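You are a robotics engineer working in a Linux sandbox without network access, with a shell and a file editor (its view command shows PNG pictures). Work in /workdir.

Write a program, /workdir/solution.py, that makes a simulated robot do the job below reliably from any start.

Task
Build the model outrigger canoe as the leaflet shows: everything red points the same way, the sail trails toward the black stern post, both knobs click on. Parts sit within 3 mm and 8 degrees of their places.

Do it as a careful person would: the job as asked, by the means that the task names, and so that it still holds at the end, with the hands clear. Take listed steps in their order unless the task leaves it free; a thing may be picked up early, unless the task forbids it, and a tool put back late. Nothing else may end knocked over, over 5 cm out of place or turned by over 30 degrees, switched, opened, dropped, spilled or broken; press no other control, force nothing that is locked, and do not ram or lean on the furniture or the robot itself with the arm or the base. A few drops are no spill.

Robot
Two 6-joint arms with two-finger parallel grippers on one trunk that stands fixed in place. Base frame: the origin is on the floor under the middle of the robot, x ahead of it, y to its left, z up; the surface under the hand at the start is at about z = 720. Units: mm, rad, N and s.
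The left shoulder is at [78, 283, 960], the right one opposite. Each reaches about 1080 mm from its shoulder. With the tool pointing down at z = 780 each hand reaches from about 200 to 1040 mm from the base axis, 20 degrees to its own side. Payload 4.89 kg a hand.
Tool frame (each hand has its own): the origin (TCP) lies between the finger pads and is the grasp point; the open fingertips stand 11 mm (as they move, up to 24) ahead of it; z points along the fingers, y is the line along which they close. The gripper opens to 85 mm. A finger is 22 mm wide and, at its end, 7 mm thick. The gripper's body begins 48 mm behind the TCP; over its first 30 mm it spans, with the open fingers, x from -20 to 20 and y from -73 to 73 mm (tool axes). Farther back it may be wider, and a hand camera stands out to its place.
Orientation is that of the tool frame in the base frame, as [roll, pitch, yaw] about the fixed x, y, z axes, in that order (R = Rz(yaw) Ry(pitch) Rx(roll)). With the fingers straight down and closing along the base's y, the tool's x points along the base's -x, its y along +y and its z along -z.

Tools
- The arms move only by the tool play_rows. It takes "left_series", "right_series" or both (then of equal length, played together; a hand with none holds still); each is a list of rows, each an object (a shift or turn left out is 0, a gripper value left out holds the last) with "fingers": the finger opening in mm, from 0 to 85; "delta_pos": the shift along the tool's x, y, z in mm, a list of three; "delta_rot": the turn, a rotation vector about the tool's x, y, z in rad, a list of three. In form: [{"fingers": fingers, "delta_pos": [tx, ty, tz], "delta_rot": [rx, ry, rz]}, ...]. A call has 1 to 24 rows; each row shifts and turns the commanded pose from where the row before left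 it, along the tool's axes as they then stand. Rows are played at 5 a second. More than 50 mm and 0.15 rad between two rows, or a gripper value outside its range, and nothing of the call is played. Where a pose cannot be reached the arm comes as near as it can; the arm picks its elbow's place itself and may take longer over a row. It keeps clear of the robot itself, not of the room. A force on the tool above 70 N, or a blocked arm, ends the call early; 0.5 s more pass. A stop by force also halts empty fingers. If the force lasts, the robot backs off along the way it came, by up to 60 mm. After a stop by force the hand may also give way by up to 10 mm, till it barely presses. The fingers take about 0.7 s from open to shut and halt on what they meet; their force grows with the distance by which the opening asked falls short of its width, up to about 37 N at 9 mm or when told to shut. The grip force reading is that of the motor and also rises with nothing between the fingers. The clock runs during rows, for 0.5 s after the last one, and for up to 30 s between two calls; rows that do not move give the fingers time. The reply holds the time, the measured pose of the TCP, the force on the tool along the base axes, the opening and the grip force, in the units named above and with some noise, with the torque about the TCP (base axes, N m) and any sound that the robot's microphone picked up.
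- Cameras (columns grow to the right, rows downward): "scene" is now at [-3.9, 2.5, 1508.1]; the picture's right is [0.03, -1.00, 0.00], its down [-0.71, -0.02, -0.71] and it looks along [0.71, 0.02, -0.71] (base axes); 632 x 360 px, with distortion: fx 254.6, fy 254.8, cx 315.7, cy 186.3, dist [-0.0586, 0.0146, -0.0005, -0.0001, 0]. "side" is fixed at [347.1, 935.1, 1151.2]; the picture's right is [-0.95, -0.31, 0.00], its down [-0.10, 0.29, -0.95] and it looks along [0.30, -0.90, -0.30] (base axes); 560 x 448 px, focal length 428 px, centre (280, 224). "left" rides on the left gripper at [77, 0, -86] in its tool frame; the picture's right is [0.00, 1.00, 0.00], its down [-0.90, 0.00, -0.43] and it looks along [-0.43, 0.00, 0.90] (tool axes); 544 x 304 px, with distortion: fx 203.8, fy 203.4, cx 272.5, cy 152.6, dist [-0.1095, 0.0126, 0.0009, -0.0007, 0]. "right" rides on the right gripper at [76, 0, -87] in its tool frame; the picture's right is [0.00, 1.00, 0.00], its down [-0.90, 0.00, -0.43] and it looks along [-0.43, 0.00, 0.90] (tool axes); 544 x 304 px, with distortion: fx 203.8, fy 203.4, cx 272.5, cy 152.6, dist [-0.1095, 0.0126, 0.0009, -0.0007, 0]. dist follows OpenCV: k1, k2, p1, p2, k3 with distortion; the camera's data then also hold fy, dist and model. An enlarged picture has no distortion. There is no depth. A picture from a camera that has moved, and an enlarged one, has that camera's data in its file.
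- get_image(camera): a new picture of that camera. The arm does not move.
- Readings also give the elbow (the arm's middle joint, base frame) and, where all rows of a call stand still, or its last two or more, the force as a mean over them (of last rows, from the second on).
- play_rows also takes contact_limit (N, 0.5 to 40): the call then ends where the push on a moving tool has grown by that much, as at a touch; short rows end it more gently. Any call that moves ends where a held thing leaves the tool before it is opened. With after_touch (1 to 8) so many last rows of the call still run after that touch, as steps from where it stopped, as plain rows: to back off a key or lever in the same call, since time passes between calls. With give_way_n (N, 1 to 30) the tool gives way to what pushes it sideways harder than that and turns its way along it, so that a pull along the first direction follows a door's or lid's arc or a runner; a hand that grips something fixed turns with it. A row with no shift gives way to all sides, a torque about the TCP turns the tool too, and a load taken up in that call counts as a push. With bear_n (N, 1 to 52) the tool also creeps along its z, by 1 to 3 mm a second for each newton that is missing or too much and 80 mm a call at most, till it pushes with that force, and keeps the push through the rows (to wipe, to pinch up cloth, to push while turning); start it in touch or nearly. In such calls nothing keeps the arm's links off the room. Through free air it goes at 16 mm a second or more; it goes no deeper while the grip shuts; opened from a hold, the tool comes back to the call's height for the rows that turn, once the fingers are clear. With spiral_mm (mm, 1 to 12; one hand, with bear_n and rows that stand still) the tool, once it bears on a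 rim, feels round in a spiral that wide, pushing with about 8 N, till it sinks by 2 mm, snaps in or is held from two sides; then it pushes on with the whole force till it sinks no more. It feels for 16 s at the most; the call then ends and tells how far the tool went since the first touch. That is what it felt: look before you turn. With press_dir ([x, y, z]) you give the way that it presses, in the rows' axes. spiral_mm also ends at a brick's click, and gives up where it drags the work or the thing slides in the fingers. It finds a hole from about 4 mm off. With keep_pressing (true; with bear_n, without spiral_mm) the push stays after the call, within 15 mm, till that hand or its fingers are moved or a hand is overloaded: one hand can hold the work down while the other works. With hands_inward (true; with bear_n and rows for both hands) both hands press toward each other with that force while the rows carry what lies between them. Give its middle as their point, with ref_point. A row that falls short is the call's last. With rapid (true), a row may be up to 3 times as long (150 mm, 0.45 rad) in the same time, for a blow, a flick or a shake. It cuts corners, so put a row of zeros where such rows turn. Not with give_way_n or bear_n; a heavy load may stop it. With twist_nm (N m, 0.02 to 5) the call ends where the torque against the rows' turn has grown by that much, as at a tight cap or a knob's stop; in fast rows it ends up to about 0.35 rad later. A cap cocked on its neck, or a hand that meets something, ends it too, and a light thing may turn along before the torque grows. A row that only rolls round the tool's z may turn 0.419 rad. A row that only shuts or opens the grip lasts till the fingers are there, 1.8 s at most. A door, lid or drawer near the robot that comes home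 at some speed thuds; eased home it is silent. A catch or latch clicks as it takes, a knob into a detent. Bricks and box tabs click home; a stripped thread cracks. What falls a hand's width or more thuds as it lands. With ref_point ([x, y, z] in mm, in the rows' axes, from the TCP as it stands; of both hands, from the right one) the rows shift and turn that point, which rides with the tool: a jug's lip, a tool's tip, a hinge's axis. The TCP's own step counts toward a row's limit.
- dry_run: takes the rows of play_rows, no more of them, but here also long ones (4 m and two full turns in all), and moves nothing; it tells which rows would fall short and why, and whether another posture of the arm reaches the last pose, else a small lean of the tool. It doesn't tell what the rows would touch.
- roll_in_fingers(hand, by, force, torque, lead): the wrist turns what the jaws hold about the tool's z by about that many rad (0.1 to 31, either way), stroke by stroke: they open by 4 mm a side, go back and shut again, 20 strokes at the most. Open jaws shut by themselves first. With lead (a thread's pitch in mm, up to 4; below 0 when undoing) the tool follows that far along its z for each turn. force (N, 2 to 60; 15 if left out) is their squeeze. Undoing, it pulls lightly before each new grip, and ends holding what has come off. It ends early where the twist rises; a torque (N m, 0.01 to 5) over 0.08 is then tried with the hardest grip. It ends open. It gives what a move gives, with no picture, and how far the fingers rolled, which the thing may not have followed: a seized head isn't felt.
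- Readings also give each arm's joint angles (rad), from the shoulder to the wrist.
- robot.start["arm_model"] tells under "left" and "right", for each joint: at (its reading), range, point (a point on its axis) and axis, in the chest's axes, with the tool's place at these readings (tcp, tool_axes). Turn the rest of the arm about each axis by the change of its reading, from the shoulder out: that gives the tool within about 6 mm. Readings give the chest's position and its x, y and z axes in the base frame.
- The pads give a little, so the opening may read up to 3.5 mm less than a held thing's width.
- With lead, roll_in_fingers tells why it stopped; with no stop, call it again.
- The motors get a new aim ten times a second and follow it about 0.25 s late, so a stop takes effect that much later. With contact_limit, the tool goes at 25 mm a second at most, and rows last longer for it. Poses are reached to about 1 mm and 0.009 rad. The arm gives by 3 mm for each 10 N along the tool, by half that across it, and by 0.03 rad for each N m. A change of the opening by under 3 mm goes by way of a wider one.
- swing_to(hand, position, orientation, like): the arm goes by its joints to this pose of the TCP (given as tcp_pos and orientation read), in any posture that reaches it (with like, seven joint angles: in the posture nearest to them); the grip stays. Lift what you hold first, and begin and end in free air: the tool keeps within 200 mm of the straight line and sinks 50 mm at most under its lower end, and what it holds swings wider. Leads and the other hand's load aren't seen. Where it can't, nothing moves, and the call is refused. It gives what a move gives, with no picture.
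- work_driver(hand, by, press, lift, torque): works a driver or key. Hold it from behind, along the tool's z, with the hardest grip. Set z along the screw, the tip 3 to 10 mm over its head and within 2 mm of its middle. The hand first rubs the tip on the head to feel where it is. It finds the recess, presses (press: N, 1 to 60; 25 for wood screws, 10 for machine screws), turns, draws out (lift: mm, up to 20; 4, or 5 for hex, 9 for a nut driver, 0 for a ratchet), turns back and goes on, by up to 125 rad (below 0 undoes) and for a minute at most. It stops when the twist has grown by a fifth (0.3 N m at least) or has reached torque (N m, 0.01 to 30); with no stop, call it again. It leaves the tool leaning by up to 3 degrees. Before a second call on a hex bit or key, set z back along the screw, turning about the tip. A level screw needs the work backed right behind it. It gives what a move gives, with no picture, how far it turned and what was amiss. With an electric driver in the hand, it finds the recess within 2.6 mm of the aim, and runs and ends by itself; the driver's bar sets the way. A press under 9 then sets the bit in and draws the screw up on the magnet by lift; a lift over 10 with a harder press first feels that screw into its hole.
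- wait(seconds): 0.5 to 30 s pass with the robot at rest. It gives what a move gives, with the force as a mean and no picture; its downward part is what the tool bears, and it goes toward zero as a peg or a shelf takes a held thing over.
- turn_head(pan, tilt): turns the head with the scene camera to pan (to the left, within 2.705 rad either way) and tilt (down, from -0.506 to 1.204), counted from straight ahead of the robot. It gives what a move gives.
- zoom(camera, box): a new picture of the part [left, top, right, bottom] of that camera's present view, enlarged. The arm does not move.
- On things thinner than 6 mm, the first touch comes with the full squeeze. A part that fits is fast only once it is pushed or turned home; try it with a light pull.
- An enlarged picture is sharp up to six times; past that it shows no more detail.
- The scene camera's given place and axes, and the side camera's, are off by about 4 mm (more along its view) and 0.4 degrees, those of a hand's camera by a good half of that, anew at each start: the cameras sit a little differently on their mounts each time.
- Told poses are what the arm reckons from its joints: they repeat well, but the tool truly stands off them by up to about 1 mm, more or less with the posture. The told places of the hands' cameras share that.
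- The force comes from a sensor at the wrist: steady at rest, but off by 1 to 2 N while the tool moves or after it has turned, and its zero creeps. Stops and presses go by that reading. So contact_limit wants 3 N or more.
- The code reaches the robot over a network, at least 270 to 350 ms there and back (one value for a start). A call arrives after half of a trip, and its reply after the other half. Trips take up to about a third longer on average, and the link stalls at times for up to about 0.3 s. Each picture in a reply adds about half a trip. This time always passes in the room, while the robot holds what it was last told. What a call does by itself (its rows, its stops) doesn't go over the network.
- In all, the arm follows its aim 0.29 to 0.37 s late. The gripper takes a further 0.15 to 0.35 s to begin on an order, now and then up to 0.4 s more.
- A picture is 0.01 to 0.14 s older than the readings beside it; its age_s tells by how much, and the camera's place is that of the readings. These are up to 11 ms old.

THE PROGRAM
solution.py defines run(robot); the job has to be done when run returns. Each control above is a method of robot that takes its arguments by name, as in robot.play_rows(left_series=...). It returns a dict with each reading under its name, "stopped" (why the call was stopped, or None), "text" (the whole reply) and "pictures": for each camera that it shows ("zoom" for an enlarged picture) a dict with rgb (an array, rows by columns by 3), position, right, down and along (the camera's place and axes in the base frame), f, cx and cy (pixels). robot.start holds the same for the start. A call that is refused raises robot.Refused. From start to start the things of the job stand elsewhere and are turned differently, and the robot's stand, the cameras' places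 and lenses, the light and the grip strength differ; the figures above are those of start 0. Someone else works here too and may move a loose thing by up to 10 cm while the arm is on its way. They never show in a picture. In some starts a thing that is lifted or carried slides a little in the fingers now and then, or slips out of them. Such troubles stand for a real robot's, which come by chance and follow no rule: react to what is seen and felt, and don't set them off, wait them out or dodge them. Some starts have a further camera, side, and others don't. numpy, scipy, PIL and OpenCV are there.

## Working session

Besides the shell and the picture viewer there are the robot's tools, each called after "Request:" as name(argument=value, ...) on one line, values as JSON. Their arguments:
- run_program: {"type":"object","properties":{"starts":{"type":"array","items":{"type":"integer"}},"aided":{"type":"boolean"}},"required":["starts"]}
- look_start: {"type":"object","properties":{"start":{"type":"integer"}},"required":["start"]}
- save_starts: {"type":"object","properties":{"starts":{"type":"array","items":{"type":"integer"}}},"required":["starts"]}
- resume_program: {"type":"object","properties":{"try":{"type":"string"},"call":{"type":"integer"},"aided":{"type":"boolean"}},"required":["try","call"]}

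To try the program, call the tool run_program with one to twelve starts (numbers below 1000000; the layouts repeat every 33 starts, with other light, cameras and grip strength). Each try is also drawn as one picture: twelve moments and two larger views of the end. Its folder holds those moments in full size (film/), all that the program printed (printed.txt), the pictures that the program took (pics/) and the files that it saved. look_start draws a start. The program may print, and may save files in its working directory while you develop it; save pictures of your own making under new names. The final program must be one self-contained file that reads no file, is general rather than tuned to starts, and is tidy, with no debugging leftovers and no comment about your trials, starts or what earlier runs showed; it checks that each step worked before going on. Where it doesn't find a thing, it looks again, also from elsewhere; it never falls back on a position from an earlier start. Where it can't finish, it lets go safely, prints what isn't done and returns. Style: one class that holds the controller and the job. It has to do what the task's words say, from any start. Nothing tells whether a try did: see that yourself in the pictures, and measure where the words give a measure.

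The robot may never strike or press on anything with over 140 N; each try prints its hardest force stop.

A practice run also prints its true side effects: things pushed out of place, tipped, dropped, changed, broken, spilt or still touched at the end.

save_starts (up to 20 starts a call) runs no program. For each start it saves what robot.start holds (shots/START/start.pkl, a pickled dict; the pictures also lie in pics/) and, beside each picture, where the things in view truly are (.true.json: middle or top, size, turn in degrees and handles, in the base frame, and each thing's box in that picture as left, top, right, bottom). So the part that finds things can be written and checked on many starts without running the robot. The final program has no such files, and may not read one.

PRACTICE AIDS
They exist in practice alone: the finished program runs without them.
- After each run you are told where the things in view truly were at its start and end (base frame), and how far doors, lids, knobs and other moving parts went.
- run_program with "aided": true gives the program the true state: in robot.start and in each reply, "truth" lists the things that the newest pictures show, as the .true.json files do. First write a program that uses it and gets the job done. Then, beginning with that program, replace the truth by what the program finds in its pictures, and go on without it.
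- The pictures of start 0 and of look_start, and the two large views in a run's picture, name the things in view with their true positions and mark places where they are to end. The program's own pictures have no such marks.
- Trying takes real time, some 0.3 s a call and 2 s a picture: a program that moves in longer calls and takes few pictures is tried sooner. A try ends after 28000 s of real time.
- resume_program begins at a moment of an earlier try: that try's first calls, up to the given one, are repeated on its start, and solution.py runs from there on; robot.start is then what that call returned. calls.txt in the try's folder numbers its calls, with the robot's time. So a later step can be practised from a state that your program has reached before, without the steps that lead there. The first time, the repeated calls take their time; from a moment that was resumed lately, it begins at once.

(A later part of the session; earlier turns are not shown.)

```bash
cd /workdir && cat src/21_find.py
```

```text
    @staticmethod
    def told_pose(picture):
        return axes_frame(picture["position"], np.array(picture["down"]), np.array(picture["along"]))

    def look(self, camera, points, margin=1.15, detail=2.8):
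        """An enlarged view from this camera that takes in these points, at up to detail pixels a mm."""
        lens = self.lenses[camera]
        pose = self.tool(camera) @ self.mount[camera] if camera in SIDE else self.told_pose(lens) @ self.trim
        local = apply(inv(pose), points)
        flat = np.clip(local[:, :2] / np.maximum(local[:, 2:], 10), (-1.2, -0.8), (1.2, 0.8))
        (k1, k2), square = lens.get("dist", (0, 0))[:2], (flat ** 2).sum(1, keepdims=True)
        pixels = flat * (1 + k1 * square + k2 * square ** 2) * lens["f"] + (lens["cx"], lens["cy"])
        size = np.array(lens["rgb"].shape[1::-1])
        share = max(*np.ptp(pixels, axis=0) / size * margin, lens["f"] / norm(local.mean(0)) / detail)
        half = size / 2 * np.clip(share, 1 / 6, 0.85)
        middle = np.clip((pixels.min(0) + pixels.max(0)) / 2, half, size - half)
        reply = self.robot.zoom(camera=camera, box=np.r_[middle - half, middle + half].round(1).tolist())
        blinds = [(finger_shape(self.opening(hand)), self.tool(hand)) for hand in SIDE
                  if hand == camera or (self.held and hand == self.held.hand)]
        return self.make_view(reply["pictures"]["zoom"], pose, blinds)

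    def calibrate(self, hand):
        """Finds how the hand's camera truly sits, from its view of the fingers."""
        self.travel(hand, axes_frame((470, 220 * SIDE[hand], self.table + 270), Y, np.array([-0.5, 0, -1])))
        for width, needed in ((80, 0.65), (60, 0.6), (70, 0.5)):
            self.set_fingers(hand, width)
            fingers, tool = finger_shape(self.opening(hand)), self.tool(hand)
            view = self.look(hand, apply(tool, corners_of(fingers[:2])), 1.15, 6)
            view.blinds = []
            for play in (5, 3, 2):
                fits = [self.fit([view], fingers[:2], tool, [play] * 3 + [0.002] * 3, [(fingers[2:], tool)],
                                 view.pose) for _ in range(3)]
                found = max(fits, key=lambda found: found.support)
                tool = found.pose
            if found.support > needed:
                self.mount[hand] = inv(tool) @ view.pose
                return
        raise RuntimeError(f"the {hand} camera does not show the fingers")

    # ------------------------------------------------------------ finding things

    def votes(self, view):
        """How much each pixel looks pale, red, brown and dark, against the table around it."""
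        if view.votes is None:
            distance = norm(self.on_level(view, view.size / 2, self.table)[0] - view.pose[:3, 3])
            shrink = np.clip(distance / view.f / 4, 0.03, 0.6)
            small = cv2.resize(view.tint, None, fx=shrink, fy=shrink, interpolation=cv2.INTER_AREA)
            light = small[small[..., 0] >= np.percentile(small[..., 0], 80) - 1.5]
            usual = np.r_[np.median(light[:, 0]), np.percentile(light[:, 1:], 35, axis=0)]
            plain = (abs(small - usual)[..., 1:] < (0.45, 0.25)).all(2) & (small[..., 0] > usual[0] - 1.1)
            plain = cv2.morphologyEx(plain.astype(np.uint8), cv2.MORPH_OPEN, np.ones((11, 11))) > 0
            nearest = ndimage.distance_transform_edt(~plain, return_distances=False, return_indices=True)
            gain = np.array([40, 120, 120], np.float32)
            ground = np.clip(small[tuple(nearest)] * gain + 128, 0, 255).astype(np.uint8)
            ground = cv2.medianBlur(np.pad(ground, ((12, 12), (12, 12), (0, 0)), "symmetric"), 25)[12:-12, 12:-12]
            ground = cv2.resize((ground - np.float32(127.5)) / gain, tuple(view.size))
            ground[..., 0] = np.maximum(ground[..., 0], usual[0] - 0.3)
            light, yellow, red = cv2.split(cv2.GaussianBlur(view.tint - ground, (0, 0), 0.8))

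            def ramp(value, low, high):
                return np.clip((value - low) / (high - low), 0, 1)

            ruddy, scarlet = ramp(red - 0.3 * yellow, 0.12, 0.22), ramp(red - 0.4 * yellow, 0.62, 0.85)
            pale = ramp(yellow, 0.09, 0.22) * (1 - ruddy)
            view.votes = cv2.merge([pale, scarlet, ruddy - scarlet, ramp(-light, 0.6, 1.2) * (1 - ruddy - pale)])
        return view.votes

    def cover(self, view, shape, pose):
        """Pixels spread over a shape as this view shows it, their depths and colours, and its area."""
        drawn = self.project(view, apply(pose, corners_of(shape)))
        pixels = np.stack(np.meshgrid(*np.linspace(drawn.min(0), drawn.max(0), 40).T), 2).reshape(-1, 2)
        depth, colour, _ = self.trace(view, pixels, [(shape, pose)])
        own = colour != TABLE
        area = np.prod(np.ptp(drawn, axis=0) / 39 / view.f) * (depth[own] ** 2).sum()
        return pixels[own], depth[own], colour[own], area

    def propose(self, view, shape, pose, turns, place, known=False):
        """Turns and slides a shape over a place, to where the colours suit it; (merit, pose), best first."""
        votes = self.votes(view)
        if view.known is not known:
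            view.known = known
            view.merits = 1.2 * votes + 0.6 * votes[..., :3].sum(2, keepdims=True) + 0.3 * votes[..., 3:] - 0.8
            view.merits[known] = view.merits[[0, -1]] = view.merits[:, [0, -1]] = -0.05
        pixels, depth, colour, area = self.cover(view, shape, pose)
        few = self.random.permutation(len(pixels))[:int(700 / np.sqrt(len(turns) + 8))]
        points = view.pose[:3, 3] + self.rays(view, pixels[few]) * depth[few, None]
        pivot, layers = frame(apply(pose, middle_of(shape))), np.minimum(colour[few], DARK) - 1
        target, results = self.project(view, place), [(0.0, pose)]
        for turn in turns if len(few) else ():
            change = pivot @ frame(turn=Z * turn) @ inv(pivot)
            turned = apply(change, points)
            drawn = self.project(view, turned)
            columns, rows = (np.clip(along + (aim + 0.5 - along[:, None]), 0, size - 1).astype(int)
                             for along, aim, size in zip(drawn.T, target, view.size))
            merits = view.merits[rows, columns, layers].mean(1)
            anchor = turned[merits.argmax()]
            shift = self.on_level(view, target, anchor[2])[0] - anchor
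            results.append((merits.max() * area, frame(shift) @ change @ pose))
        return sorted(results, key=lambda result: -result[0])

    def check(self, view, shape, pose, spread, others, pivot=None):
        """Fits a shape, and adds how much of it is in sight and how well edges and colours agree."""
        found = self.fit([view], shape, pose, spread, others, pivot)
        found.seen, found.belief = 0.0, 0.0
        pixels, depth, colour, _ = self.cover(view, shape, found.pose)
        shown = (((pixels > 0) & (pixels < view.size - 1)).all(1)
                 & (self.trace(view, pixels, [*others, *view.blinds])[0] > depth - 1))
        if found.count and shown.any():
            column, row = np.rint(pixels[shown]).astype(int).T
            votes, colour = self.votes(view)[row, column], colour[shown]
            agreement = min(1.0, 0.3 + 1.4 * votes[np.arange(len(votes)), np.minimum(colour, DARK) - 1].mean())
            if (colour == RED).sum() > 3:
                agreement *= min(1.0, 0.5 + 1.5 * votes[colour == RED, 1:3].sum(1).mean())
            agreement *= max(0.5, 1 - 4 * (votes[:, 1] * (colour == PALE)).mean())
            found.seen, found.belief = shown.mean(), found.support * agreement
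        return found

    def check_lying(self, view, kind, pose, others):
        """Checks a part on its support; the float also end for end."""
        middle = frame(apply(pose, middle_of(kind.shape)))
        fits = [self.check(view, kind.shape, middle @ spin @ inv(middle) @ pose, (2.5, 2.5, 0.3, 0.008, 0.008, 0.05), others)
                for spin in spins(2 if kind.name == "float" else 1)]
        return max(fits, key=lambda found: found.belief)

    def is_vacant(self, kind, pose):
        """Whether nothing known stands where this part would."""
        balls = part_balls(kind.name)
        cores = apply(pose, np.r_[balls[:, :3], [middle_of(kind.shape)]])[:, None]
        inside = gap_to_bodies(cores, [2], self.bodies(), np.ones(len(cores))) < 0
        return inside.mean() < 0.35 and not inside[-1]

    def ground_under(self, point):
        """The height of the table, stand or block under a point."""
        for name, slab in (("hull", HULL[1]), ("block", BLOCK[0])):
            if name in self.fixtures:
                local = apply(inv(self.fixtures[name]), point)[:2]
                if (local > slab.low[:2]).all() and (local < slab.high[:2]).all():
                    return self.table + slab.high[2]
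        return self.table

    def blobs(self, view, mask, least):
        """The thickest places of the patches in a mask that cover over least mm2, largest first."""
        count, labels, stats, _ = cv2.connectedComponentsWithStats(mask.astype(np.uint8))
        thickness = cv2.distanceTransform(np.pad(mask, 1).astype(np.uint8), cv2.DIST_L2, 3)[1:-1, 1:-1]
        cores = np.reshape(ndimage.maximum_position(thickness, labels, range(count)), (-1, 2))[1:, ::-1]
        places = self.on_level(view, cores, self.table + 12)
        areas = stats[1:, 4] * (norm(places - view.pose[:3, 3], axis=1) / view.f) ** 2
        return [places[i] for i in np.argsort(-areas) if areas[i] > least]

    def explained(self, view):
        """The pixels that show a known thing or lie outside the work area."""
        rows, columns = np.mgrid[1:view.size[1]:3, 1:view.size[0]:3]
        pixels = np.c_[columns.ravel(), rows.ravel()].astype(float)
        colour = self.trace(view, pixels, self.bodies() + self.keep_out() + view.blinds)[1]
        spots = apply(inv(self.fixtures["hull"]), self.on_level(view, pixels, self.table))[:, :2]
        outside = ((spots < WORK_AREA[0]) | (spots > WORK_AREA[1])).any(1)
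        mask = (outside | (colour != TABLE)).reshape(rows.shape).astype(np.uint8)
        bare = (~outside & (colour == DARK)).reshape(rows.shape).astype(np.uint8)
        return [cv2.resize(layer, tuple(view.size)) for layer in (mask - bare, mask)]

    def discover(self, view, names):
        """Adds parts of these kinds for the coloured patches that nothing known accounts for."""
        votes, tried, masks = self.votes(view), [], None
        scale = view.f / norm(self.on_level(view, view.size / 2, self.table)[0] - view.pose[:3, 3])
        brush = np.ones((2 * int(1.5 * scale) + 3,) * 2, np.uint8)
        coloured, dark = (cv2.morphologyEx((layer > 0.5).astype(np.uint8), cv2.MORPH_OPEN, brush[1:-1, 1:-1]) > 0
                          for layer in (votes[..., :3].sum(2), votes[..., 3] * ("stern post" in names)))
        for _ in range(14):
            masks = masks or [cv2.dilate(mask, brush) > 0 for mask in self.explained(view)]
            places = [place for place in self.blobs(view, (coloured & ~masks[0]) | (dark & ~masks[1]), 50)
                      if all(norm(place - other) > 8 for other in tried)]
            if not places:
                return
            tried.append(places[0])
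            part = self.identify(view, names, places[0], masks[0] | (dark & masks[1]))
            if part:
                self.loose.append(part)
                masks = None

    def identify(self, view, names, place, known):
        """The part of one of these kinds that lies at a place, if any fits."""
        ground, guesses = frame((*place[:2], self.ground_under(place))), []
        for kind in (KINDS[name] for name in names):
            count = 24 + int(np.ptp(corners_of(kind.shape), axis=0).max() / 6)
            for number, rest in enumerate(kind.rests):
                turns = headings(kind, rest, count)
                usual = number < kind.usual
                for _, pose in self.propose(view, kind.shape, ground @ rest, turns, place, known)[:min(len(turns), 3)]:
                    merit, pose = self.propose(view, kind.shape, pose, np.array([-2, 0, 2]) / count, place, known)[0]
                    guesses.append((merit * (1 if usual else 0.8), kind, pose, usual))
        guesses.sort(key=lambda guess: -guess[0])
        best, part, tried = 0, None, []
        for merit, kind, pose, usual in guesses:
            if merit > max(0.6 * guesses[0][0], 40) and tried.count(kind.name) < 3:
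                tried.append(kind.name)
                found = self.check_lying(view, kind, pose, self.bodies())
                if found.belief > max(0.45, best / merit) and found.seen > 0.6 and self.is_vacant(kind, found.pose):
                    best = found.belief * merit
                    part = sighting(kind, found.pose, found.belief * found.seen, usual and kind.name not in self.upset)
        return part

    def missing(self):
        """The kinds of which fewer parts are known for sure than the kit has."""
        sure = [part for part in self.loose if part.belief > SURE]
        known = [part.kind.name for part in (*sure, *self.built.values(), self.held) if part]
        return [name for name, kind in KINDS.items() if known.count(name) < kind.count]

    def forget(self, part):
        self.loose = [other for other in self.loose if other is not part]

    def observe(self, view, target=None):
        """Brings what is known about the things in this view up to date; of a target more is asked."""
        for name, pose in list(self.fixtures.items()):
            if name != "hull":
                found = self.fit([view], FIXTURES[name], pose, (3, 3, 0.1, 1e-3, 1e-3, 0.01), self.bodies(name))
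                if found.support > 0.5 and found.count > 120:
                    self.fixtures[name] = found.pose
        doubtful = []
        for part in sorted(self.loose, key=lambda part: part.belief):
            found = self.check_lying(view, part.kind, part.pose, self.bodies(part))
            if found.seen > 0.45 and found.belief > 0.36:
                faded = part is target and found.belief < 0.7 * part.belief
                part.pose, part.belief = found.pose, max(part.belief, found.belief * found.seen)
                if found.seen > 0.75 and (faded or part.belief < SURE + 0.05):
                    self.forget(part)
                    doubtful.append(part)
            elif found.seen > 0.45 and (part is target or found.belief < 0.3):
                self.forget(part)
        for name, place in IN_BLOCK:
            if "block" in self.fixtures and name in self.missing():
                found = self.check_lying(view, KINDS[name], self.fixtures["block"] @ place, self.bodies())
                if found.seen > 0.6 and found.belief > 0.36 and self.is_vacant(KINDS[name], frame(Z * 6) @ found.pose):
                    self.loose.append(sighting(KINDS[name], found.pose, found.belief + 0.1, plain=True))
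        built = [part.kind.name for part in self.built.values()]
        alike = [name for name in ("float", "boom", "seat", "strut", "knob", "prow board")
                 if built.count(name) < KINDS[name].count]
        self.discover(view, sorted({*alike, *self.missing()}))
        self.loose += [part for part in doubtful if self.is_vacant(part.kind, frame(Z * 3) @ part.pose)]

    def guess_fixture(self, view, shape, colour):
        """The likeliest poses of a large thing, going by the patches of its colour."""
        mask = cv2.morphologyEx((colour > 0.5).astype(np.uint8), cv2.MORPH_OPEN, np.ones((7, 7), np.uint8))
        guesses = []
        for place in [place for place in self.blobs(view, mask, 1500) if 400 < place[0] < 1200][:6]:
            pose = frame((*place[:2], self.table)) @ frame(-middle_of(shape) * (1, 1, 0))
            for _, pose in self.propose(view, shape, pose, np.arange(36) * np.pi / 18, place)[:3]:
                for _ in range(2):
                    merit, pose = self.propose(view, shape, pose, (-0.06, 0, 0.06), place)[0]
                guesses.append((merit, pose))
        return [pose for _, pose in sorted(guesses, key=lambda guess: -guess[0])[:8]]

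    def confirm_fixture(self, view, name, shape, poses):
        """Fits a large thing's edges from these poses, and keeps the best fit if it is a clear one."""
        for play, keep in ((14, 4), (10, 2), (4, 1)):
            fits = [self.fit([view], shape, pose, (play, play, 0.1, 1e-3, 1e-3, play / 200), self.bodies(name))
                    for pose in poses if self.in_picture(view, apply(pose, corners_of(shape))).mean() > 0.7]
            fits.sort(key=lambda found: -found.support)
            poses = [found.pose for found in fits[:keep]]
        self.trace_fixture(name, fits)
        if not fits or fits[0].support < CLEAR_FIT[name]:
            return False
        self.move_fixture(name, poses[0])
        return True

    def find_fixture(self, view, name):
        """Looks for a large thing where it last was and where colours suggest, then all over its side."""
        shape, votes = FIXTURES[name], self.votes(view)
        poses = [self.fixtures[name]] if name in self.fixtures else []
        if name == "hull":
            return self.confirm_fixture(view, name, shape, poses + self.guess_fixture(
                view, shape, votes[..., 1:3].sum(2)))
        if name == "block" and not poses:
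            shape = BLOCK + [solid(piece.colour, apply(place, piece.points))
                             for kind, place in IN_BLOCK[:3] for piece in SHAPES[kind]]
            poses = self.guess_fixture(view, shape, votes[..., 1:].sum(2))
        spots = product(*map(range, *BESIDE[name], (40, 40)), [0])
        return "hull" in self.fixtures and (self.confirm_fixture(view, name, shape, poses) or self.confirm_fixture(
            view, name, FIXTURES[name], [self.fixtures["hull"] @ frame(spot) for spot in spots]))

    def move_fixture(self, name, pose):
        if name == "hull":
            for part in self.built.values():
                part.pose = pose @ inv(self.fixtures[name]) @ part.pose
        self.fixtures[name] = pose

    def overview(self):
        """Finds the hull, the parts block, the leaflet and the rack with the head's camera."""
        for hand in SIDE:
            self.park(hand)
        unseen = list(FIXTURES)
        field = [(600, 600, self.table), (600, -650, self.table), (1100, 0, self.table + 250)]
        for pan in (0.0, 0.25, -0.25, 0.05):
            if unseen:
                self.state = self.robot.turn_head(pan=pan, tilt=0.8)
                self.lenses["scene"] = self.robot.get_image(camera="scene")["pictures"]["scene"]
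                view = self.look("scene", apply(frame(turn=Z * pan), field), 1.0)
                unseen = [name for name in unseen if not self.find_fixture(view, name)]
        for name in ("hull", "block", "leaflet"):
            if name not in self.fixtures:
                raise RuntimeError(f"the {name} is not to be seen")

    def look_round(self):
        self.overview()
        self.survey()

    def survey(self):
        """Looks the whole table over with the head's camera."""
        for ys, x in product(((-130, 400), (-400, -60)), (-280, 30, 340)):
            corners = list(product((x - 260, x + 260), ys, [0]))
            self.observe(self.look("scene", apply(self.fixtures["hull"], corners), 1.0))

    def peer(self, point, distance, without=None, earlier=()):
        """Brings a hand's camera to a clear view of a point, unlike the earlier views; tells which hand."""
        ways = [(0, 0), *product((0.25, 0.5, 0.75, 1.0), np.arange(12) * np.pi / 6)]
        slants = np.array([slant for slant, _ in ways])
        outward = np.array([(np.sin(s) * np.cos(a), np.sin(s) * np.sin(a), np.cos(s)) for s, a in ways])
        steps = np.arange(30, distance, 8)
        open_view = gap_to_bodies(point + outward[:, None] * steps[:, None], np.ones(len(steps)),
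                                  self.bodies(without), np.full(len(ways), float(ROOMY)))
        cameras = np.array([axes_frame(point + way * distance * far, Y, -way) @ spin @ frame(turn=X * -0.12)
                            for way in outward for far in (1, 1.4) for spin in spins(12)])
        alike = sum(outward @ unit(view.pose[:3, 3] - point) > 0.8 for view in earlier)
        demerits = (np.repeat(4 * slants + 0.5 * (ROOMY - open_view) + 10 * alike, 24)
                    + np.tile(np.repeat((0, 2), 12), len(ways)))
        choices = []
        for hand in SIDE:
            tools = cameras @ inv(self.mount[hand])
            joints, good = joints_for(hand, tools)
            good[good] = self.room(hand, joints[good], self.load_balls(hand)) >= ROOMY
            effort = 0.6 * norm((joints - self.joints(hand)) * JOINT_COST, axis=1)
            effort += norm(point - arm_root(hand)) / 50 + self.random.uniform(0, 0.5, len(tools))
            choices += [(demerits[i] + effort[i], hand, tools[i]) for i in np.flatnonzero(good)]
        if not choices:
            raise RuntimeError("no camera can be brought to look there")
        _, hand, tool = min(choices, key=lambda choice: choice[0])
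        self.park(OTHER[hand])
        self.travel(hand, tool)
        return hand

    def inspect(self, point, radius):
        """Takes a close look at the table around a point."""
        hand = self.peer(point, 110 + radius)
        self.observe(self.look(hand, ring(point, radius), 1.0))

    def measure_hull(self):
        """Measures the hull from close by, and corrects the head's camera and its findings by that."""
        for _ in range(3):
            rough = self.fixtures["hull"]
            hand = self.peer(apply(rough, (0, -45, DECK)), 230)
            view = self.look(hand, apply(rough, corners_of(HULL)), 1.05)
            found = self.check(view, HULL, rough, (8, 8, 0.1, 1e-4, 1e-4, 0.02), self.bodies("hull"))
            if found.belief > 0.4:
                break
        else:
            raise RuntimeError("the hull cannot be measured")
        change, head = found.pose @ inv(rough), self.told_pose(self.lenses["scene"])
        self.trim = inv(head) @ change @ head @ self.trim
        self.fixtures = {name: change @ pose for name, pose in self.fixtures.items()}
        for part in self.loose:
            part.pose = change @ part.pose

    def measure_table(self, hand):
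        """Finds the table's height by a light touch of the fingertips at a free spot."""
        tip = fingertip(0) - 0.7
        tool = axes_frame(self.free_spots()[0] + Z * tip, Y, -Z)
        self.set_fingers(hand, 0)
        self.travel(hand, frame(Z * 60) @ tool)
        self.glide(hand, frame(Z * 12) @ tool)
        if not self.feel(hand, frame(Z * -15) @ tool, 1.0, 4):
            raise RuntimeError("the table is not where it is seen")
        rise = self.tool(hand)[2, 3] - tip - self.table
        self.table += rise
        self.fixtures = {name: frame(Z * rise) @ pose for name, pose in self.fixtures.items()}
        for part in self.loose:
            part.pose = frame(Z * rise) @ part.pose
        self.glide(hand, frame(Z * 60) @ tool)

    def search(self, names):
        """Looks for parts with the hands' cameras, first where the head's camera cannot see."""
        spots = apply(self.fixtures["hull"], list(product(*map(range, *WORK_AREA, (30, 30)), [8])))
        eye = np.array(self.lenses["scene"]["position"])
        sight = spots[:, None] + unit(eye - spots)[:, None] * np.arange(0, 380, 8)[:, None]
        hidden = gap_to_bodies(sight, np.full(sight.shape[1], 8), self.bodies(), np.ones(len(spots))) < 0
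        taken = gap_to_bodies(sight[:, :1], [7], [(LEAFLET, self.fixtures["leaflet"])], np.ones(len(spots))) < 0
        promise = np.where(hidden, 1.0, 0.03) * ~taken
        promise[[self.ground_under(spot) > self.table for spot in spots]] *= 0.2
        for part in self.loose:
            if part.belief <= SURE:
                promise[norm(spots - part.pose[:3, 3], axis=1) < 90] += 4 if part.kind.name in names else 1
        near = cdist(spots, spots) < 110
        while set(names) & set(self.missing()) and (near @ promise).max() > 0.25:
            best = (near @ promise * ~taken).argmax()
            promise[near[best]] = 0
            self.succeeds(self.inspect, spots[best], 130)
```

```bash
cd /workdir && cat src/22_examine.py; sed -n 1,260p src/30_job.py
```

```text
    def colour_clues(self, view):
        """At every other pixel: how far off the known things are, and what speaks for each colour."""
        rows, columns = np.mgrid[:view.size[1]:2, :view.size[0]:2]
        depth, colour, _ = (found.reshape(*rows.shape, -1) for found in self.trace(
            view, np.c_[columns.ravel(), rows.ravel()].astype(float), self.bodies() + view.blinds))
        light, votes = view.tint[::2, ::2, 0], self.votes(view)[::2, ::2]
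        darker = cv2.morphologyEx(cv2.medianBlur(light, 5), cv2.MORPH_BLACKHAT, np.ones((25, 25)))
        signs = 2 * np.dstack([votes @ LOOKS_LIKE, np.clip(3 * darker - 0.7, 0, 1) * votes[..., 3]]) - 1
        expected = (colour == np.arange(PALE, PAD)) | (colour == PAD) | (colour == PAPER)
        return view, depth[..., 0], np.where(expected, np.minimum(signs, 0), signs)

    def colour_merit(self, clues, points, colours):
        """How far the clues bear out that there is something of these colours at these points."""
        merit = -1.0 * (points[..., 2] < self.table)
        for view, depth, signs in clues:
            pixels = np.clip(self.project(view, points) + 1, 0, view.size - 1).astype(int) // 2
            row, column = pixels[..., 1], pixels[..., 0]
            shown = norm(points - view.pose[:3, 3], axis=-1) < depth[row, column] + 2
            shown &= self.in_picture(view, points)
            merit += np.where(shown, signs[row, column, colours - 1], -0.2) / len(clues)
        return merit

    def guess_poses(self, clues, kind, rest, spots):
        """Unlike poses, lying or leaning near one of its rests, in which a part best suits the clues."""
        (marks, colours), random = marks_of(kind.name), self.random
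        turns = Rotation.from_rotvec(Z * random.uniform(-HALF, HALF, (3000, 1))).as_matrix() @ rest[:3, :3]
        shifts = random.choice(spots, 3000) - np.einsum("nij,nj->ni", turns, random.choice(marks, 3000))
        for play, keep, brood in ((0, 60, 1), (8, 30, 40), (6, 20, 60), (4, 16, 80), (2.5, 16, 80), (1.5, 16, 80)):
            steps = play * random.normal(size=(len(turns), brood, 6)) * np.linspace(0, 1, brood)[:, None]
            swings = Rotation.from_rotvec(steps[..., 3:].reshape(-1, 3) / (20 + norm(marks, axis=1).max()))
            turns = swings.as_matrix() @ np.repeat(turns, brood, 0)
            shifts = (shifts[:, None] + steps[..., :3]).reshape(-1, 3)
            merit = self.colour_merit(clues, marks @ turns.transpose(0, 2, 1) + shifts[:, None], colours)
            merit = (merit.mean(1) + 0.2 * turns[:, 2] @ rest[2, :3]).reshape(-1, brood)
            best = (merit.argmax(1) + brood * np.arange(len(merit)))[np.argsort(-merit.max(1))[:keep]]
            turns, shifts = turns[best], shifts[best]
        points = marks @ turns.transpose(0, 2, 1) + shifts[:, None]
        repeated = np.tril(norm(points - points[:, None], axis=3).max(2) < 4, -1).any(1)
        return [axes_frame(shift, *turn.T[1:]) @ frame(-middle_of(kind.shape))
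                for turn, shift in zip(turns[~repeated], shifts[~repeated])][:6]

    def settle(self, kind, pose):
        """The pose in which a part lies flat on its support, if it nearly does."""
        middle = apply(pose, middle_of(kind.shape))
        ground = (*middle[:2], self.ground_under(middle))
        flat = [axes_frame(ground, (pose @ inv(rest @ same))[:3, 1], Z) @ rest @ same
                for rest, same in product(kind.rests, kind.same)]
        moves = [norm(apply(other - pose, corners_of(kind.shape)), axis=1).max() for other in flat]
        return flat[np.argmin(moves)] if min(moves) < 3.5 else pose

    def best_pose(self, views, clues, kind, guesses):
        """Fits a part from each guess. Edges that are found speak for a pose, the others against it."""
        (marks, colours), others, poses, figures = marks_of(kind.name), self.bodies(), [], []
        spread = np.repeat((1, 1 / min(40, norm(marks, axis=1).max())), 3)
        for pose in guesses:
            for play in (3.5, 1.5):
                pose = self.fit(views, kind.shape, pose, play * spread, others).pose
            checks = [self.check(view, kind.shape, pose, (1, 1, 0.1, 1e-3, 1e-3, 1e-3), others) for view in views]
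            poses.append(pose)
            figures.append((sum((found.belief - 0.35) * found.count for found in checks),
                            sum(found.count for found in checks) + 1,
                            self.colour_merit(clues, apply(pose, marks + middle_of(kind.shape)), colours).mean()))
        edges, counts, colour = np.transpose(figures)
        merits = edges / counts.max() + 0.3 * colour
        self.trace_recognise(kind, list(zip(merits, poses)))
        return merits.max(), poses[merits.argmax()]

    def recognise(self, views, kind, point, radius, guesses):
        """How well, and in what pose near a point, several views show a part."""
        clues, (marks, colours) = [self.colour_clues(view) for view in views], marks_of(kind.name)
        spots = self.random.uniform((-1, -1, 0), 1, (60000, 3)) * (radius, radius, 90) + (*point[:2], self.table)
        chance = np.exp(9 * self.colour_merit(clues, spots, np.bincount(colours).argmax()))
        spots = self.random.choice(spots, 3000, p=chance / chance.sum())
        guesses = sum((self.guess_poses(clues, kind, rest, spots) for rest in kind.rests), guesses)
        middle = frame(middle_of(kind.shape))
        rivals = self.best_pose(views, clues, kind, guesses)[1] @ middle @ SQUARE_TURNS
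        ups = np.concatenate([rest[2, :3] @ kind.same[:, :3, :3] for rest in kind.rests])
        merits = self.colour_merit(clues, carried(rivals, marks), colours).mean(1)
        merits += 0.3 * (rivals[:, 2, :3] @ ups.T).max(1)
        return self.best_pose(views, clues, kind, rivals[merits > merits.max() - 0.2] @ inv(middle))

    def examine(self, kind, place, part=None):
        """Looks from three sides for a part that may lie in any way: near a place, or where it was seen."""
        points = ring(place, 140)
        if part:
            points = apply(part.pose, corners_of(kind.shape))
            points += 20 * unit(points - place)
        radius, views = norm(points - place, axis=1).max(), []
        for _ in range(3):
            views.append(self.look(self.peer(place, 140 + 0.7 * radius, part, views), points, 1.0))
        self.forget(part)
        trusted = [other for name in KINDS for other in self.candidates(name) if other.belief > SURE]
        doubtful, self.loose = [other for other in self.loose if id(other) not in map(id, trusted)], trusted
        merit, pose = self.recognise(views, kind, place, radius, [part.pose] if part else [])
        if merit > 0.18:
            self.loose.append(sighting(kind, self.settle(kind, pose), 0.6, plain=bool(part)))
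        self.loose += [other for other in doubtful if self.is_vacant(other.kind, frame(Z * 3) @ other.pose)]

    # ------------------------------------------------------------ planning

    def place_of(self, number):
        return self.fixtures["hull"] @ frame(STEPS[number][1])

    def awkwardness(self, hand, part, poses, grips, widths, rise, turn=0):
        """How awkward each grip is on the part at each of these poses, and the tool's pose for it.

        The hand must also be free to come and go along its fingers, and to rise with the part.
        A turn swings it about the vertical through its fingertips.
        """
        same = part.kind.same
        tools = np.array(poses)[:, None, None] @ (same @ grips[:, None] @ frame(Z * 20))
        tools[..., :3] = frame(turn=Z * turn) @ tools[..., :3]
        tools[..., 3] -= 20 * tools[..., 2]
        flat, openings = tools.reshape(-1, 4, 4), np.tile(np.repeat(widths, len(same)), len(poses))
        tilt = np.arccos(np.clip(-flat[:, 2, 2], -1, 1))
        gaps, strain = np.where(tilt < QUARTER + 0.05, ROOMY, -1.0), np.zeros(len(flat))
        bodies = self.bodies(part) + self.keep_out()
        for (back, up), width in product(((0, 0), (BACK_OFF, 0), (0, rise), (BACK_OFF / 2, 0), (0, rise / 2)),
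                                         set(widths)):
            live = np.flatnonzero((gaps > 0) & (openings == width))
            joints, good = joints_for(hand, frame(Z * up) @ flat[live] @ frame(-Z * back))
            gaps[live[~good]], live, joints = -1, live[good], joints[good]
            if len(live):
                margins = np.minimum(joints - JOINT_LOW, JOINT_HIGH - joints)
                strain[live] = np.maximum(strain[live], np.exp(-margins / 0.15).sum(1)
                                          + 0.03 * norm(joints - self.joints(hand), axis=1))
                centres, radii = self.arm_balls(hand, joints, hand_balls(opening_for(width)))
                low = (centres[..., 2] - radii).min(1) < self.table - 0.1
                gaps[live] = gap_to_bodies(centres, radii, bodies, np.where(low, -ROOMY, gaps[live]))
        costs = np.where(gaps > 0, tilt + tilt ** 2 + 3 * strain + 4 * np.exp(-abs(gaps) / 4), np.inf)
        costs = costs.reshape(tools.shape[:3])
        return costs.min(2), np.take_along_axis(tools, costs.argmin(2)[..., None, None, None], 2)[:, :, 0]

    def free_spots(self, without=None):
        """Spots on the table in front of the stand, the roomiest first."""
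        spots = apply(self.fixtures["hull"], list(product((0, -80, 80, -160, 160), (-270, -330), [0])))
        room = sum(gap_to_bodies(spots[:, None], [reach], self.bodies(without), np.full(len(spots), 99.0))
                   for reach in (30, 55, 80))
        return spots[np.argsort(-room, kind="stable")]

    def stages(self, part):
        """Poses in which a part could be set down on a free spot."""
        kind, balls = part.kind, part_balls(part.kind.name)
        poses = np.array([frame(spot, Z * turn) @ rest for spot in self.free_spots(part)[:3:2]
                          for rest in kind.rests for turn in headings(kind, rest, 8)])
        gaps = gap_to_bodies(carried(poses, balls), balls[:, 3] + 20, self.bodies(part), np.ones(len(poses)))
        return poses[gaps >= min(gaps.max(), 0)]

    def placing_costs(self, hand, part, number, poses):
        """How awkward it is to build a part in with each of its grips; a poor hold weighs heavily here."""
        grips, rise = grips_of(part.kind.name), part.kind.depth + HOVER
        costs = self.awkwardness(hand, part, [self.place_of(number)], poses, grips.widths, rise)[0][0]
        return costs + 1.5 * grips.demerits + grips.demerits ** 2

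    def best_stage(self, hand, part, number, poses, widths, costs):
        """Where, and with which of these grips, to set a part down so that it can be built in from there."""
        stages, grips = self.stages(part), grips_of(part.kind.name)
        onward = np.full(len(stages), 5.0 * DETOUR)
        for taker in SIDE:
            put = self.placing_costs(taker, part, number, grips.poses)
            best = np.argsort(put)[:40]
            take = self.awkwardness(taker, part, stages, grips.poses[best], grips.widths[best], LIFT)[0]
            onward = np.minimum(onward, (take + put[best]).min(1))
        total, tools = self.awkwardness(hand, part, stages, poses, widths, LIFT)
        total += costs + onward[:, None]
        stage, index = np.unravel_index(total.argmin(), total.shape)
        return SimpleNamespace(cost=total.min(), index=index, pose=stages[stage], tool=tools[stage, index])

    def best_meeting(self, hand, part, number, poses, widths, costs):
        """Where, and with which of these grips, to offer a part to the other hand, and how that takes it."""
        taker, grips = OTHER[hand], grips_of(part.kind.name)
        put = np.where(grips.plain, 0, 1) + self.placing_costs(taker, part, number, grips.poses)
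        takes = np.argsort(put)[:40]
        middle = apply(self.fixtures["hull"], (0, -270, 110 + np.ptp(corners_of(part.kind.shape)[:, 2]) / 2))
        meetings = np.array([frame(middle * (1, 0, 1), X * roll) @ turn @ frame(-middle_of(part.kind.shape))
                             for roll in (0, 0.39, 0.79, -0.39) for turn in SQUARE_TURNS])
        lone = SimpleNamespace(kind=SimpleNamespace(same=np.eye(4)[None]))
        give, offers = self.awkwardness(hand, lone, meetings, poses, widths, 0)
        take, reaches = self.awkwardness(taker, lone, meetings, grips.poses[takes], grips.widths[takes], 0)
        gaps = np.zeros((len(poses), len(takes)))
        for (i, j), _ in np.ndenumerate(gaps):
            own, other = hand_balls(opening_for(widths[i])), hand_balls(opening_for(grips.widths[takes[j]]))
            gaps[i, j] = gap_to_balls(carried(poses[[i]], own), own[:, 3],
                                      apply(grips.poses[takes[j]], other[:, :3]), other[:, 3])[0]
        wrists = [SIDE[hand] * (tools[..., 1, 3] - TOOL_LENGTH * tools[..., 1, 2]) for tools in (offers, reaches)]
        total = ((give / 2 + costs)[:, :, None] + (take / 2 + put[takes])[:, None] + 12 * np.exp(-abs(gaps) / 8)
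                 + np.where((gaps > 5) & (wrists[0][:, :, None] - wrists[1][:, None] > 200), 0, np.inf))
        meeting, index, j = np.unravel_index(total.argmin(), total.shape)
        return SimpleNamespace(cost=total.min(), index=index, tool=offers[meeting, index],
                               grip=grips.poses[takes[j]], width=grips.widths[takes[j]])

    def takes(self, hand, part, skews):
        """For each grip on a lying part: its awkwardness, the tool's pose, the resulting grip and the span.

        With a skew (turn, lean, nod) the open fingers stand askew to the part, and straighten it as they shut.
        """
        grips, balls, options = grips_of(part.kind.name), part_balls(part.kind.name), []
        for turn, lean, nod in skews:
            spans = grips.widths / np.cos(turn) + 22 * np.tan(abs(turn)) + 8 * abs(lean)
            tips = grips.poses @ [frame(Z * (20 - abs(lean) * (width / 2 + 12) - abs(nod) * 11), Y * nod)
                                  for width in grips.widths]
            poses = tips @ frame(turn=X * lean) @ frame(Z * -20)
            (costs,), (tools,) = self.awkwardness(hand, part, [part.pose], poses, spans, LIFT, turn)
            if lean:
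                swung = gap_to_bodies(carried(tools @ inv(poses), balls), balls[:, 3] - 6, self.bodies(part),
                                      np.ones(len(tools)))
                good = (swung > 0) & (spans < 75) & (grips.widths * abs(lean) < 5)
                good &= clears(part.kind.name, inv(part.pose) @ tools, spans)
                costs += np.where(good, DETOUR + 10 * abs(turn) + 20 * abs(lean), np.inf)
            options.append((costs, tools, tips @ frame(Z * -20), spans))
        best = np.argmin([option[0] for option in options], axis=0)
        return [np.array(column)[best, np.arange(len(best))] for column in zip(*options)]

    def routes(self, part, number):
        """Ways to pick a part up for a step, each with what is to be done with it next.

        Only if no plain way is good is it handed over, set down, or gripped askew.
        """
        grips, routes = grips_of(part.kind.name), []
        changes = ((None, None), (self.hand_over, self.best_meeting), (self.set_down, self.best_stage))
        for askew in (0, 0.5, 1, 1, 1, 1):
            skews = self.random.uniform(-askew, askew, (40 if askew else 1, 3)) * (0.6, 0.27, 0.09)
            takes = {hand: self.takes(hand, part, skews) for hand in SIDE}
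            for change, planner in changes:
                for hand, (costs, tools, poses, spans) in takes.items():
                    best = np.argsort(costs + grips.demerits)[:30]
                    if not np.isfinite(costs[best[0]]):
                        continue
                    if change:
                        plan = planner(hand, part, number, poses[best], grips.widths[best],
                                       (costs + grips.demerits)[best])
                        index, cost = best[plan.index], plan.cost + DETOUR
                    else:
                        total = costs + self.placing_costs(hand, part, number, poses)
                        index, cost = total.argmin(), total.min()
                    if np.isfinite(cost):
                        routes.append(SimpleNamespace(
                            cost=cost, part=part, hand=hand, change=change, tool=tools[index], grip=poses[index],
                            width=grips.widths[index], opening=opening_for(spans[index])))
                if any(route.cost < DETOUR + (15 if change else 4) for route in routes):
                    return routes
            if routes and askew:
                break
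        return routes

    # ------------------------------------------------------------ handling

    def candidates(self, name):
        """The parts of a kind that are best seen, as many as are still to be built."""
        wanted = KINDS[name].count - sum(part.kind.name == name for part in self.built.values())
        return sorted((part for part in self.loose if part.kind.name == name), key=lambda part: -part.belief)[:wanted]

    def find(self, name):
        """Makes sure of the parts of a kind, looking ever more thoroughly while one is missing."""
        kind = KINDS[name]
        suspicions = [(self.examine, kind, place) for place in self.upset.get(name, ())]
        for look in ((self.look_round,), *suspicions, (self.search, [name]), None):
            for part in self.candidates(name):
                if not part.plain:
                    self.succeeds(self.examine, kind, centre_of(part), part)
            if not look or name not in self.missing():
                break
            self.succeeds(*look)
        if not self.candidates(name):
            raise RuntimeError(f"no {name} is to be seen")

    def line_up(self, route):
        """Brings the hand before its part and looks; tells whether that still lies there within reach."""
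        hand, part, before = route.hand, route.part, route.part.pose
        self.park(OTHER[hand])
        if abs(self.opening(hand) - route.opening) > 1.5:
            self.set_fingers(hand, route.opening)
        self.travel(hand, route.tool @ frame(-Z * BACK_OFF))
        around = apply(route.tool, ring(Z * 20, 40))
        self.observe(self.look(hand, np.r_[apply(before, corners_of(part.kind.shape)), around]), part)
        route.tool = part.pose @ inv(before) @ route.tool
        return (id(part) in map(id, self.loose) and norm(turn_of(inv(before) @ part.pose)) < 0.3
                and self.is_clear(hand, route.tool, route.opening, part, 1))

    def approach(self, number):
        """Chooses a part and a route for this step, and lines a hand up with it."""
        name = STEPS[number][0]
        for _ in range(6):
            self.find(name)
            routes = [route for part in self.candidates(name) for route in self.routes(part, number)]
            if not routes:
                for part in self.candidates(name):
                    part.plain = False
                raise RuntimeError(f"no grip reaches the {name}")
            route = min(routes, key=lambda route: route.cost + 20 * (route.part.belief <= SURE))
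            if self.line_up(route):
                return route
            if all(norm(centre_of(part) - centre_of(route.part)) > 130 for part in self.candidates(name)):
                self.inspect(centre_of(route.part), 150)
        raise RuntimeError(f"the {name} does not stay in its place")

    def is_clear(self, hand, tool, opening, without, slack):
        """Whether the hand reaches a pose and fits there, give or take some slack."""
        balls = hand_balls(opening)
        tools = np.array([tool @ frame(-Z * back) for back in (0, BACK_OFF / 2)])
        joints = joints_for(hand, tools)[0]
        return (np.minimum(joints - JOINT_LOW, JOINT_HIGH - joints).min() > -0.12 and gap_to_bodies(
            carried(tools, balls), balls[:, 3], self.bodies(without), np.ones(2)).min() > -slack)

    def is_firm(self, hold):
        return -4 < self.opening(hold.hand) - hold.width < 2.5

    def holding(self):
        """Makes sure that the part still sits between the fingers."""
        held = self.held
        if self.opening(held.hand) < max(held.width - SQUEEZE, 0) + 1.5:
            self.held = None
        if not self.is_firm(held):
            raise RuntimeError(f"the {held.kind.name} has slipped")

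    def grasp(self, hand, kind, tool, grip, width):
        """Moves in along the fingers and shuts them; gives the hold if the part is between them."""
        self.trail.append(tool[:3, 3])
        self.glide(hand, tool @ frame(-Z * (BACK_OFF - 8)))
        if not self.feel(hand, tool, 4, 8):
            opening = self.opening(hand)
            self.set_fingers(hand, max(width - SQUEEZE, 0))
            miss = inv(tool) @ self.tool(hand)
            hold = SimpleNamespace(hand=hand, kind=kind, width=width,
                                   grip=grip @ frame(miss[:3, 3] * (1, 0, 1), turn_of(miss) * Y))
            if self.is_firm(hold):
                return hold
            self.set_fingers(hand, min(opening, 85))
        self.glide(hand, tool @ frame(-Z * BACK_OFF), 8)
        raise RuntimeError(f"the fingers did not get hold of the {kind.name}")

    def pick(self, route):
        self.forget(route.part)
        self.held = self.grasp(route.hand, route.part.kind, route.tool, route.grip, route.width)
        if self.feel(route.hand, frame(Z * 22) @ route.tool, 5, 9):
            self.release()
            raise RuntimeError(f"the {route.part.kind.name} does not come free")
        self.glide(route.hand, frame(Z * LIFT) @ route.tool)
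        self.holding()

    def held_pose(self):
        return self.tool(self.held.hand) @ inv(self.held.grip)

    def measure_grip(self, views):
        """Finds how the part sits between the fingers; it takes clear signs to believe in a slide or a spin."""
        held, tool, pose = self.held, self.tool(self.held.hand), self.held_pose()
        pinch = apply(tool, Z * (fingertip(held.width) - 5))
        seen_from = axes_frame(pinch, tool[:3, 1], pinch - views[0].pose[:3, 3])
        upright = frame(pinch - pose[:3, 3]) @ pose
        depth = 1 if len(views) == 1 else 3
        guesses = (((0.9, 0.3, 0.3 * depth, 0.006 * depth, 0.012 * depth, 0.01 * depth), seen_from),
                   ((3.5, 0.5, 1.2 * depth, 0.02, 0.12, 0.06), seen_from),
                   ((0.6, 0.6, 0.6, 0.01, 0.01, 0.15), upright))
        fits = [self.fit(views, held.kind.shape, pose, spread, self.bodies(), pivot) for spread, pivot in guesses]
        found = max(fits, key=lambda found: found.support + 0.14 / depth * (found is fits[0]))
        if found.support > 0.25:
            held.grip = inv(found.pose) @ tool
```

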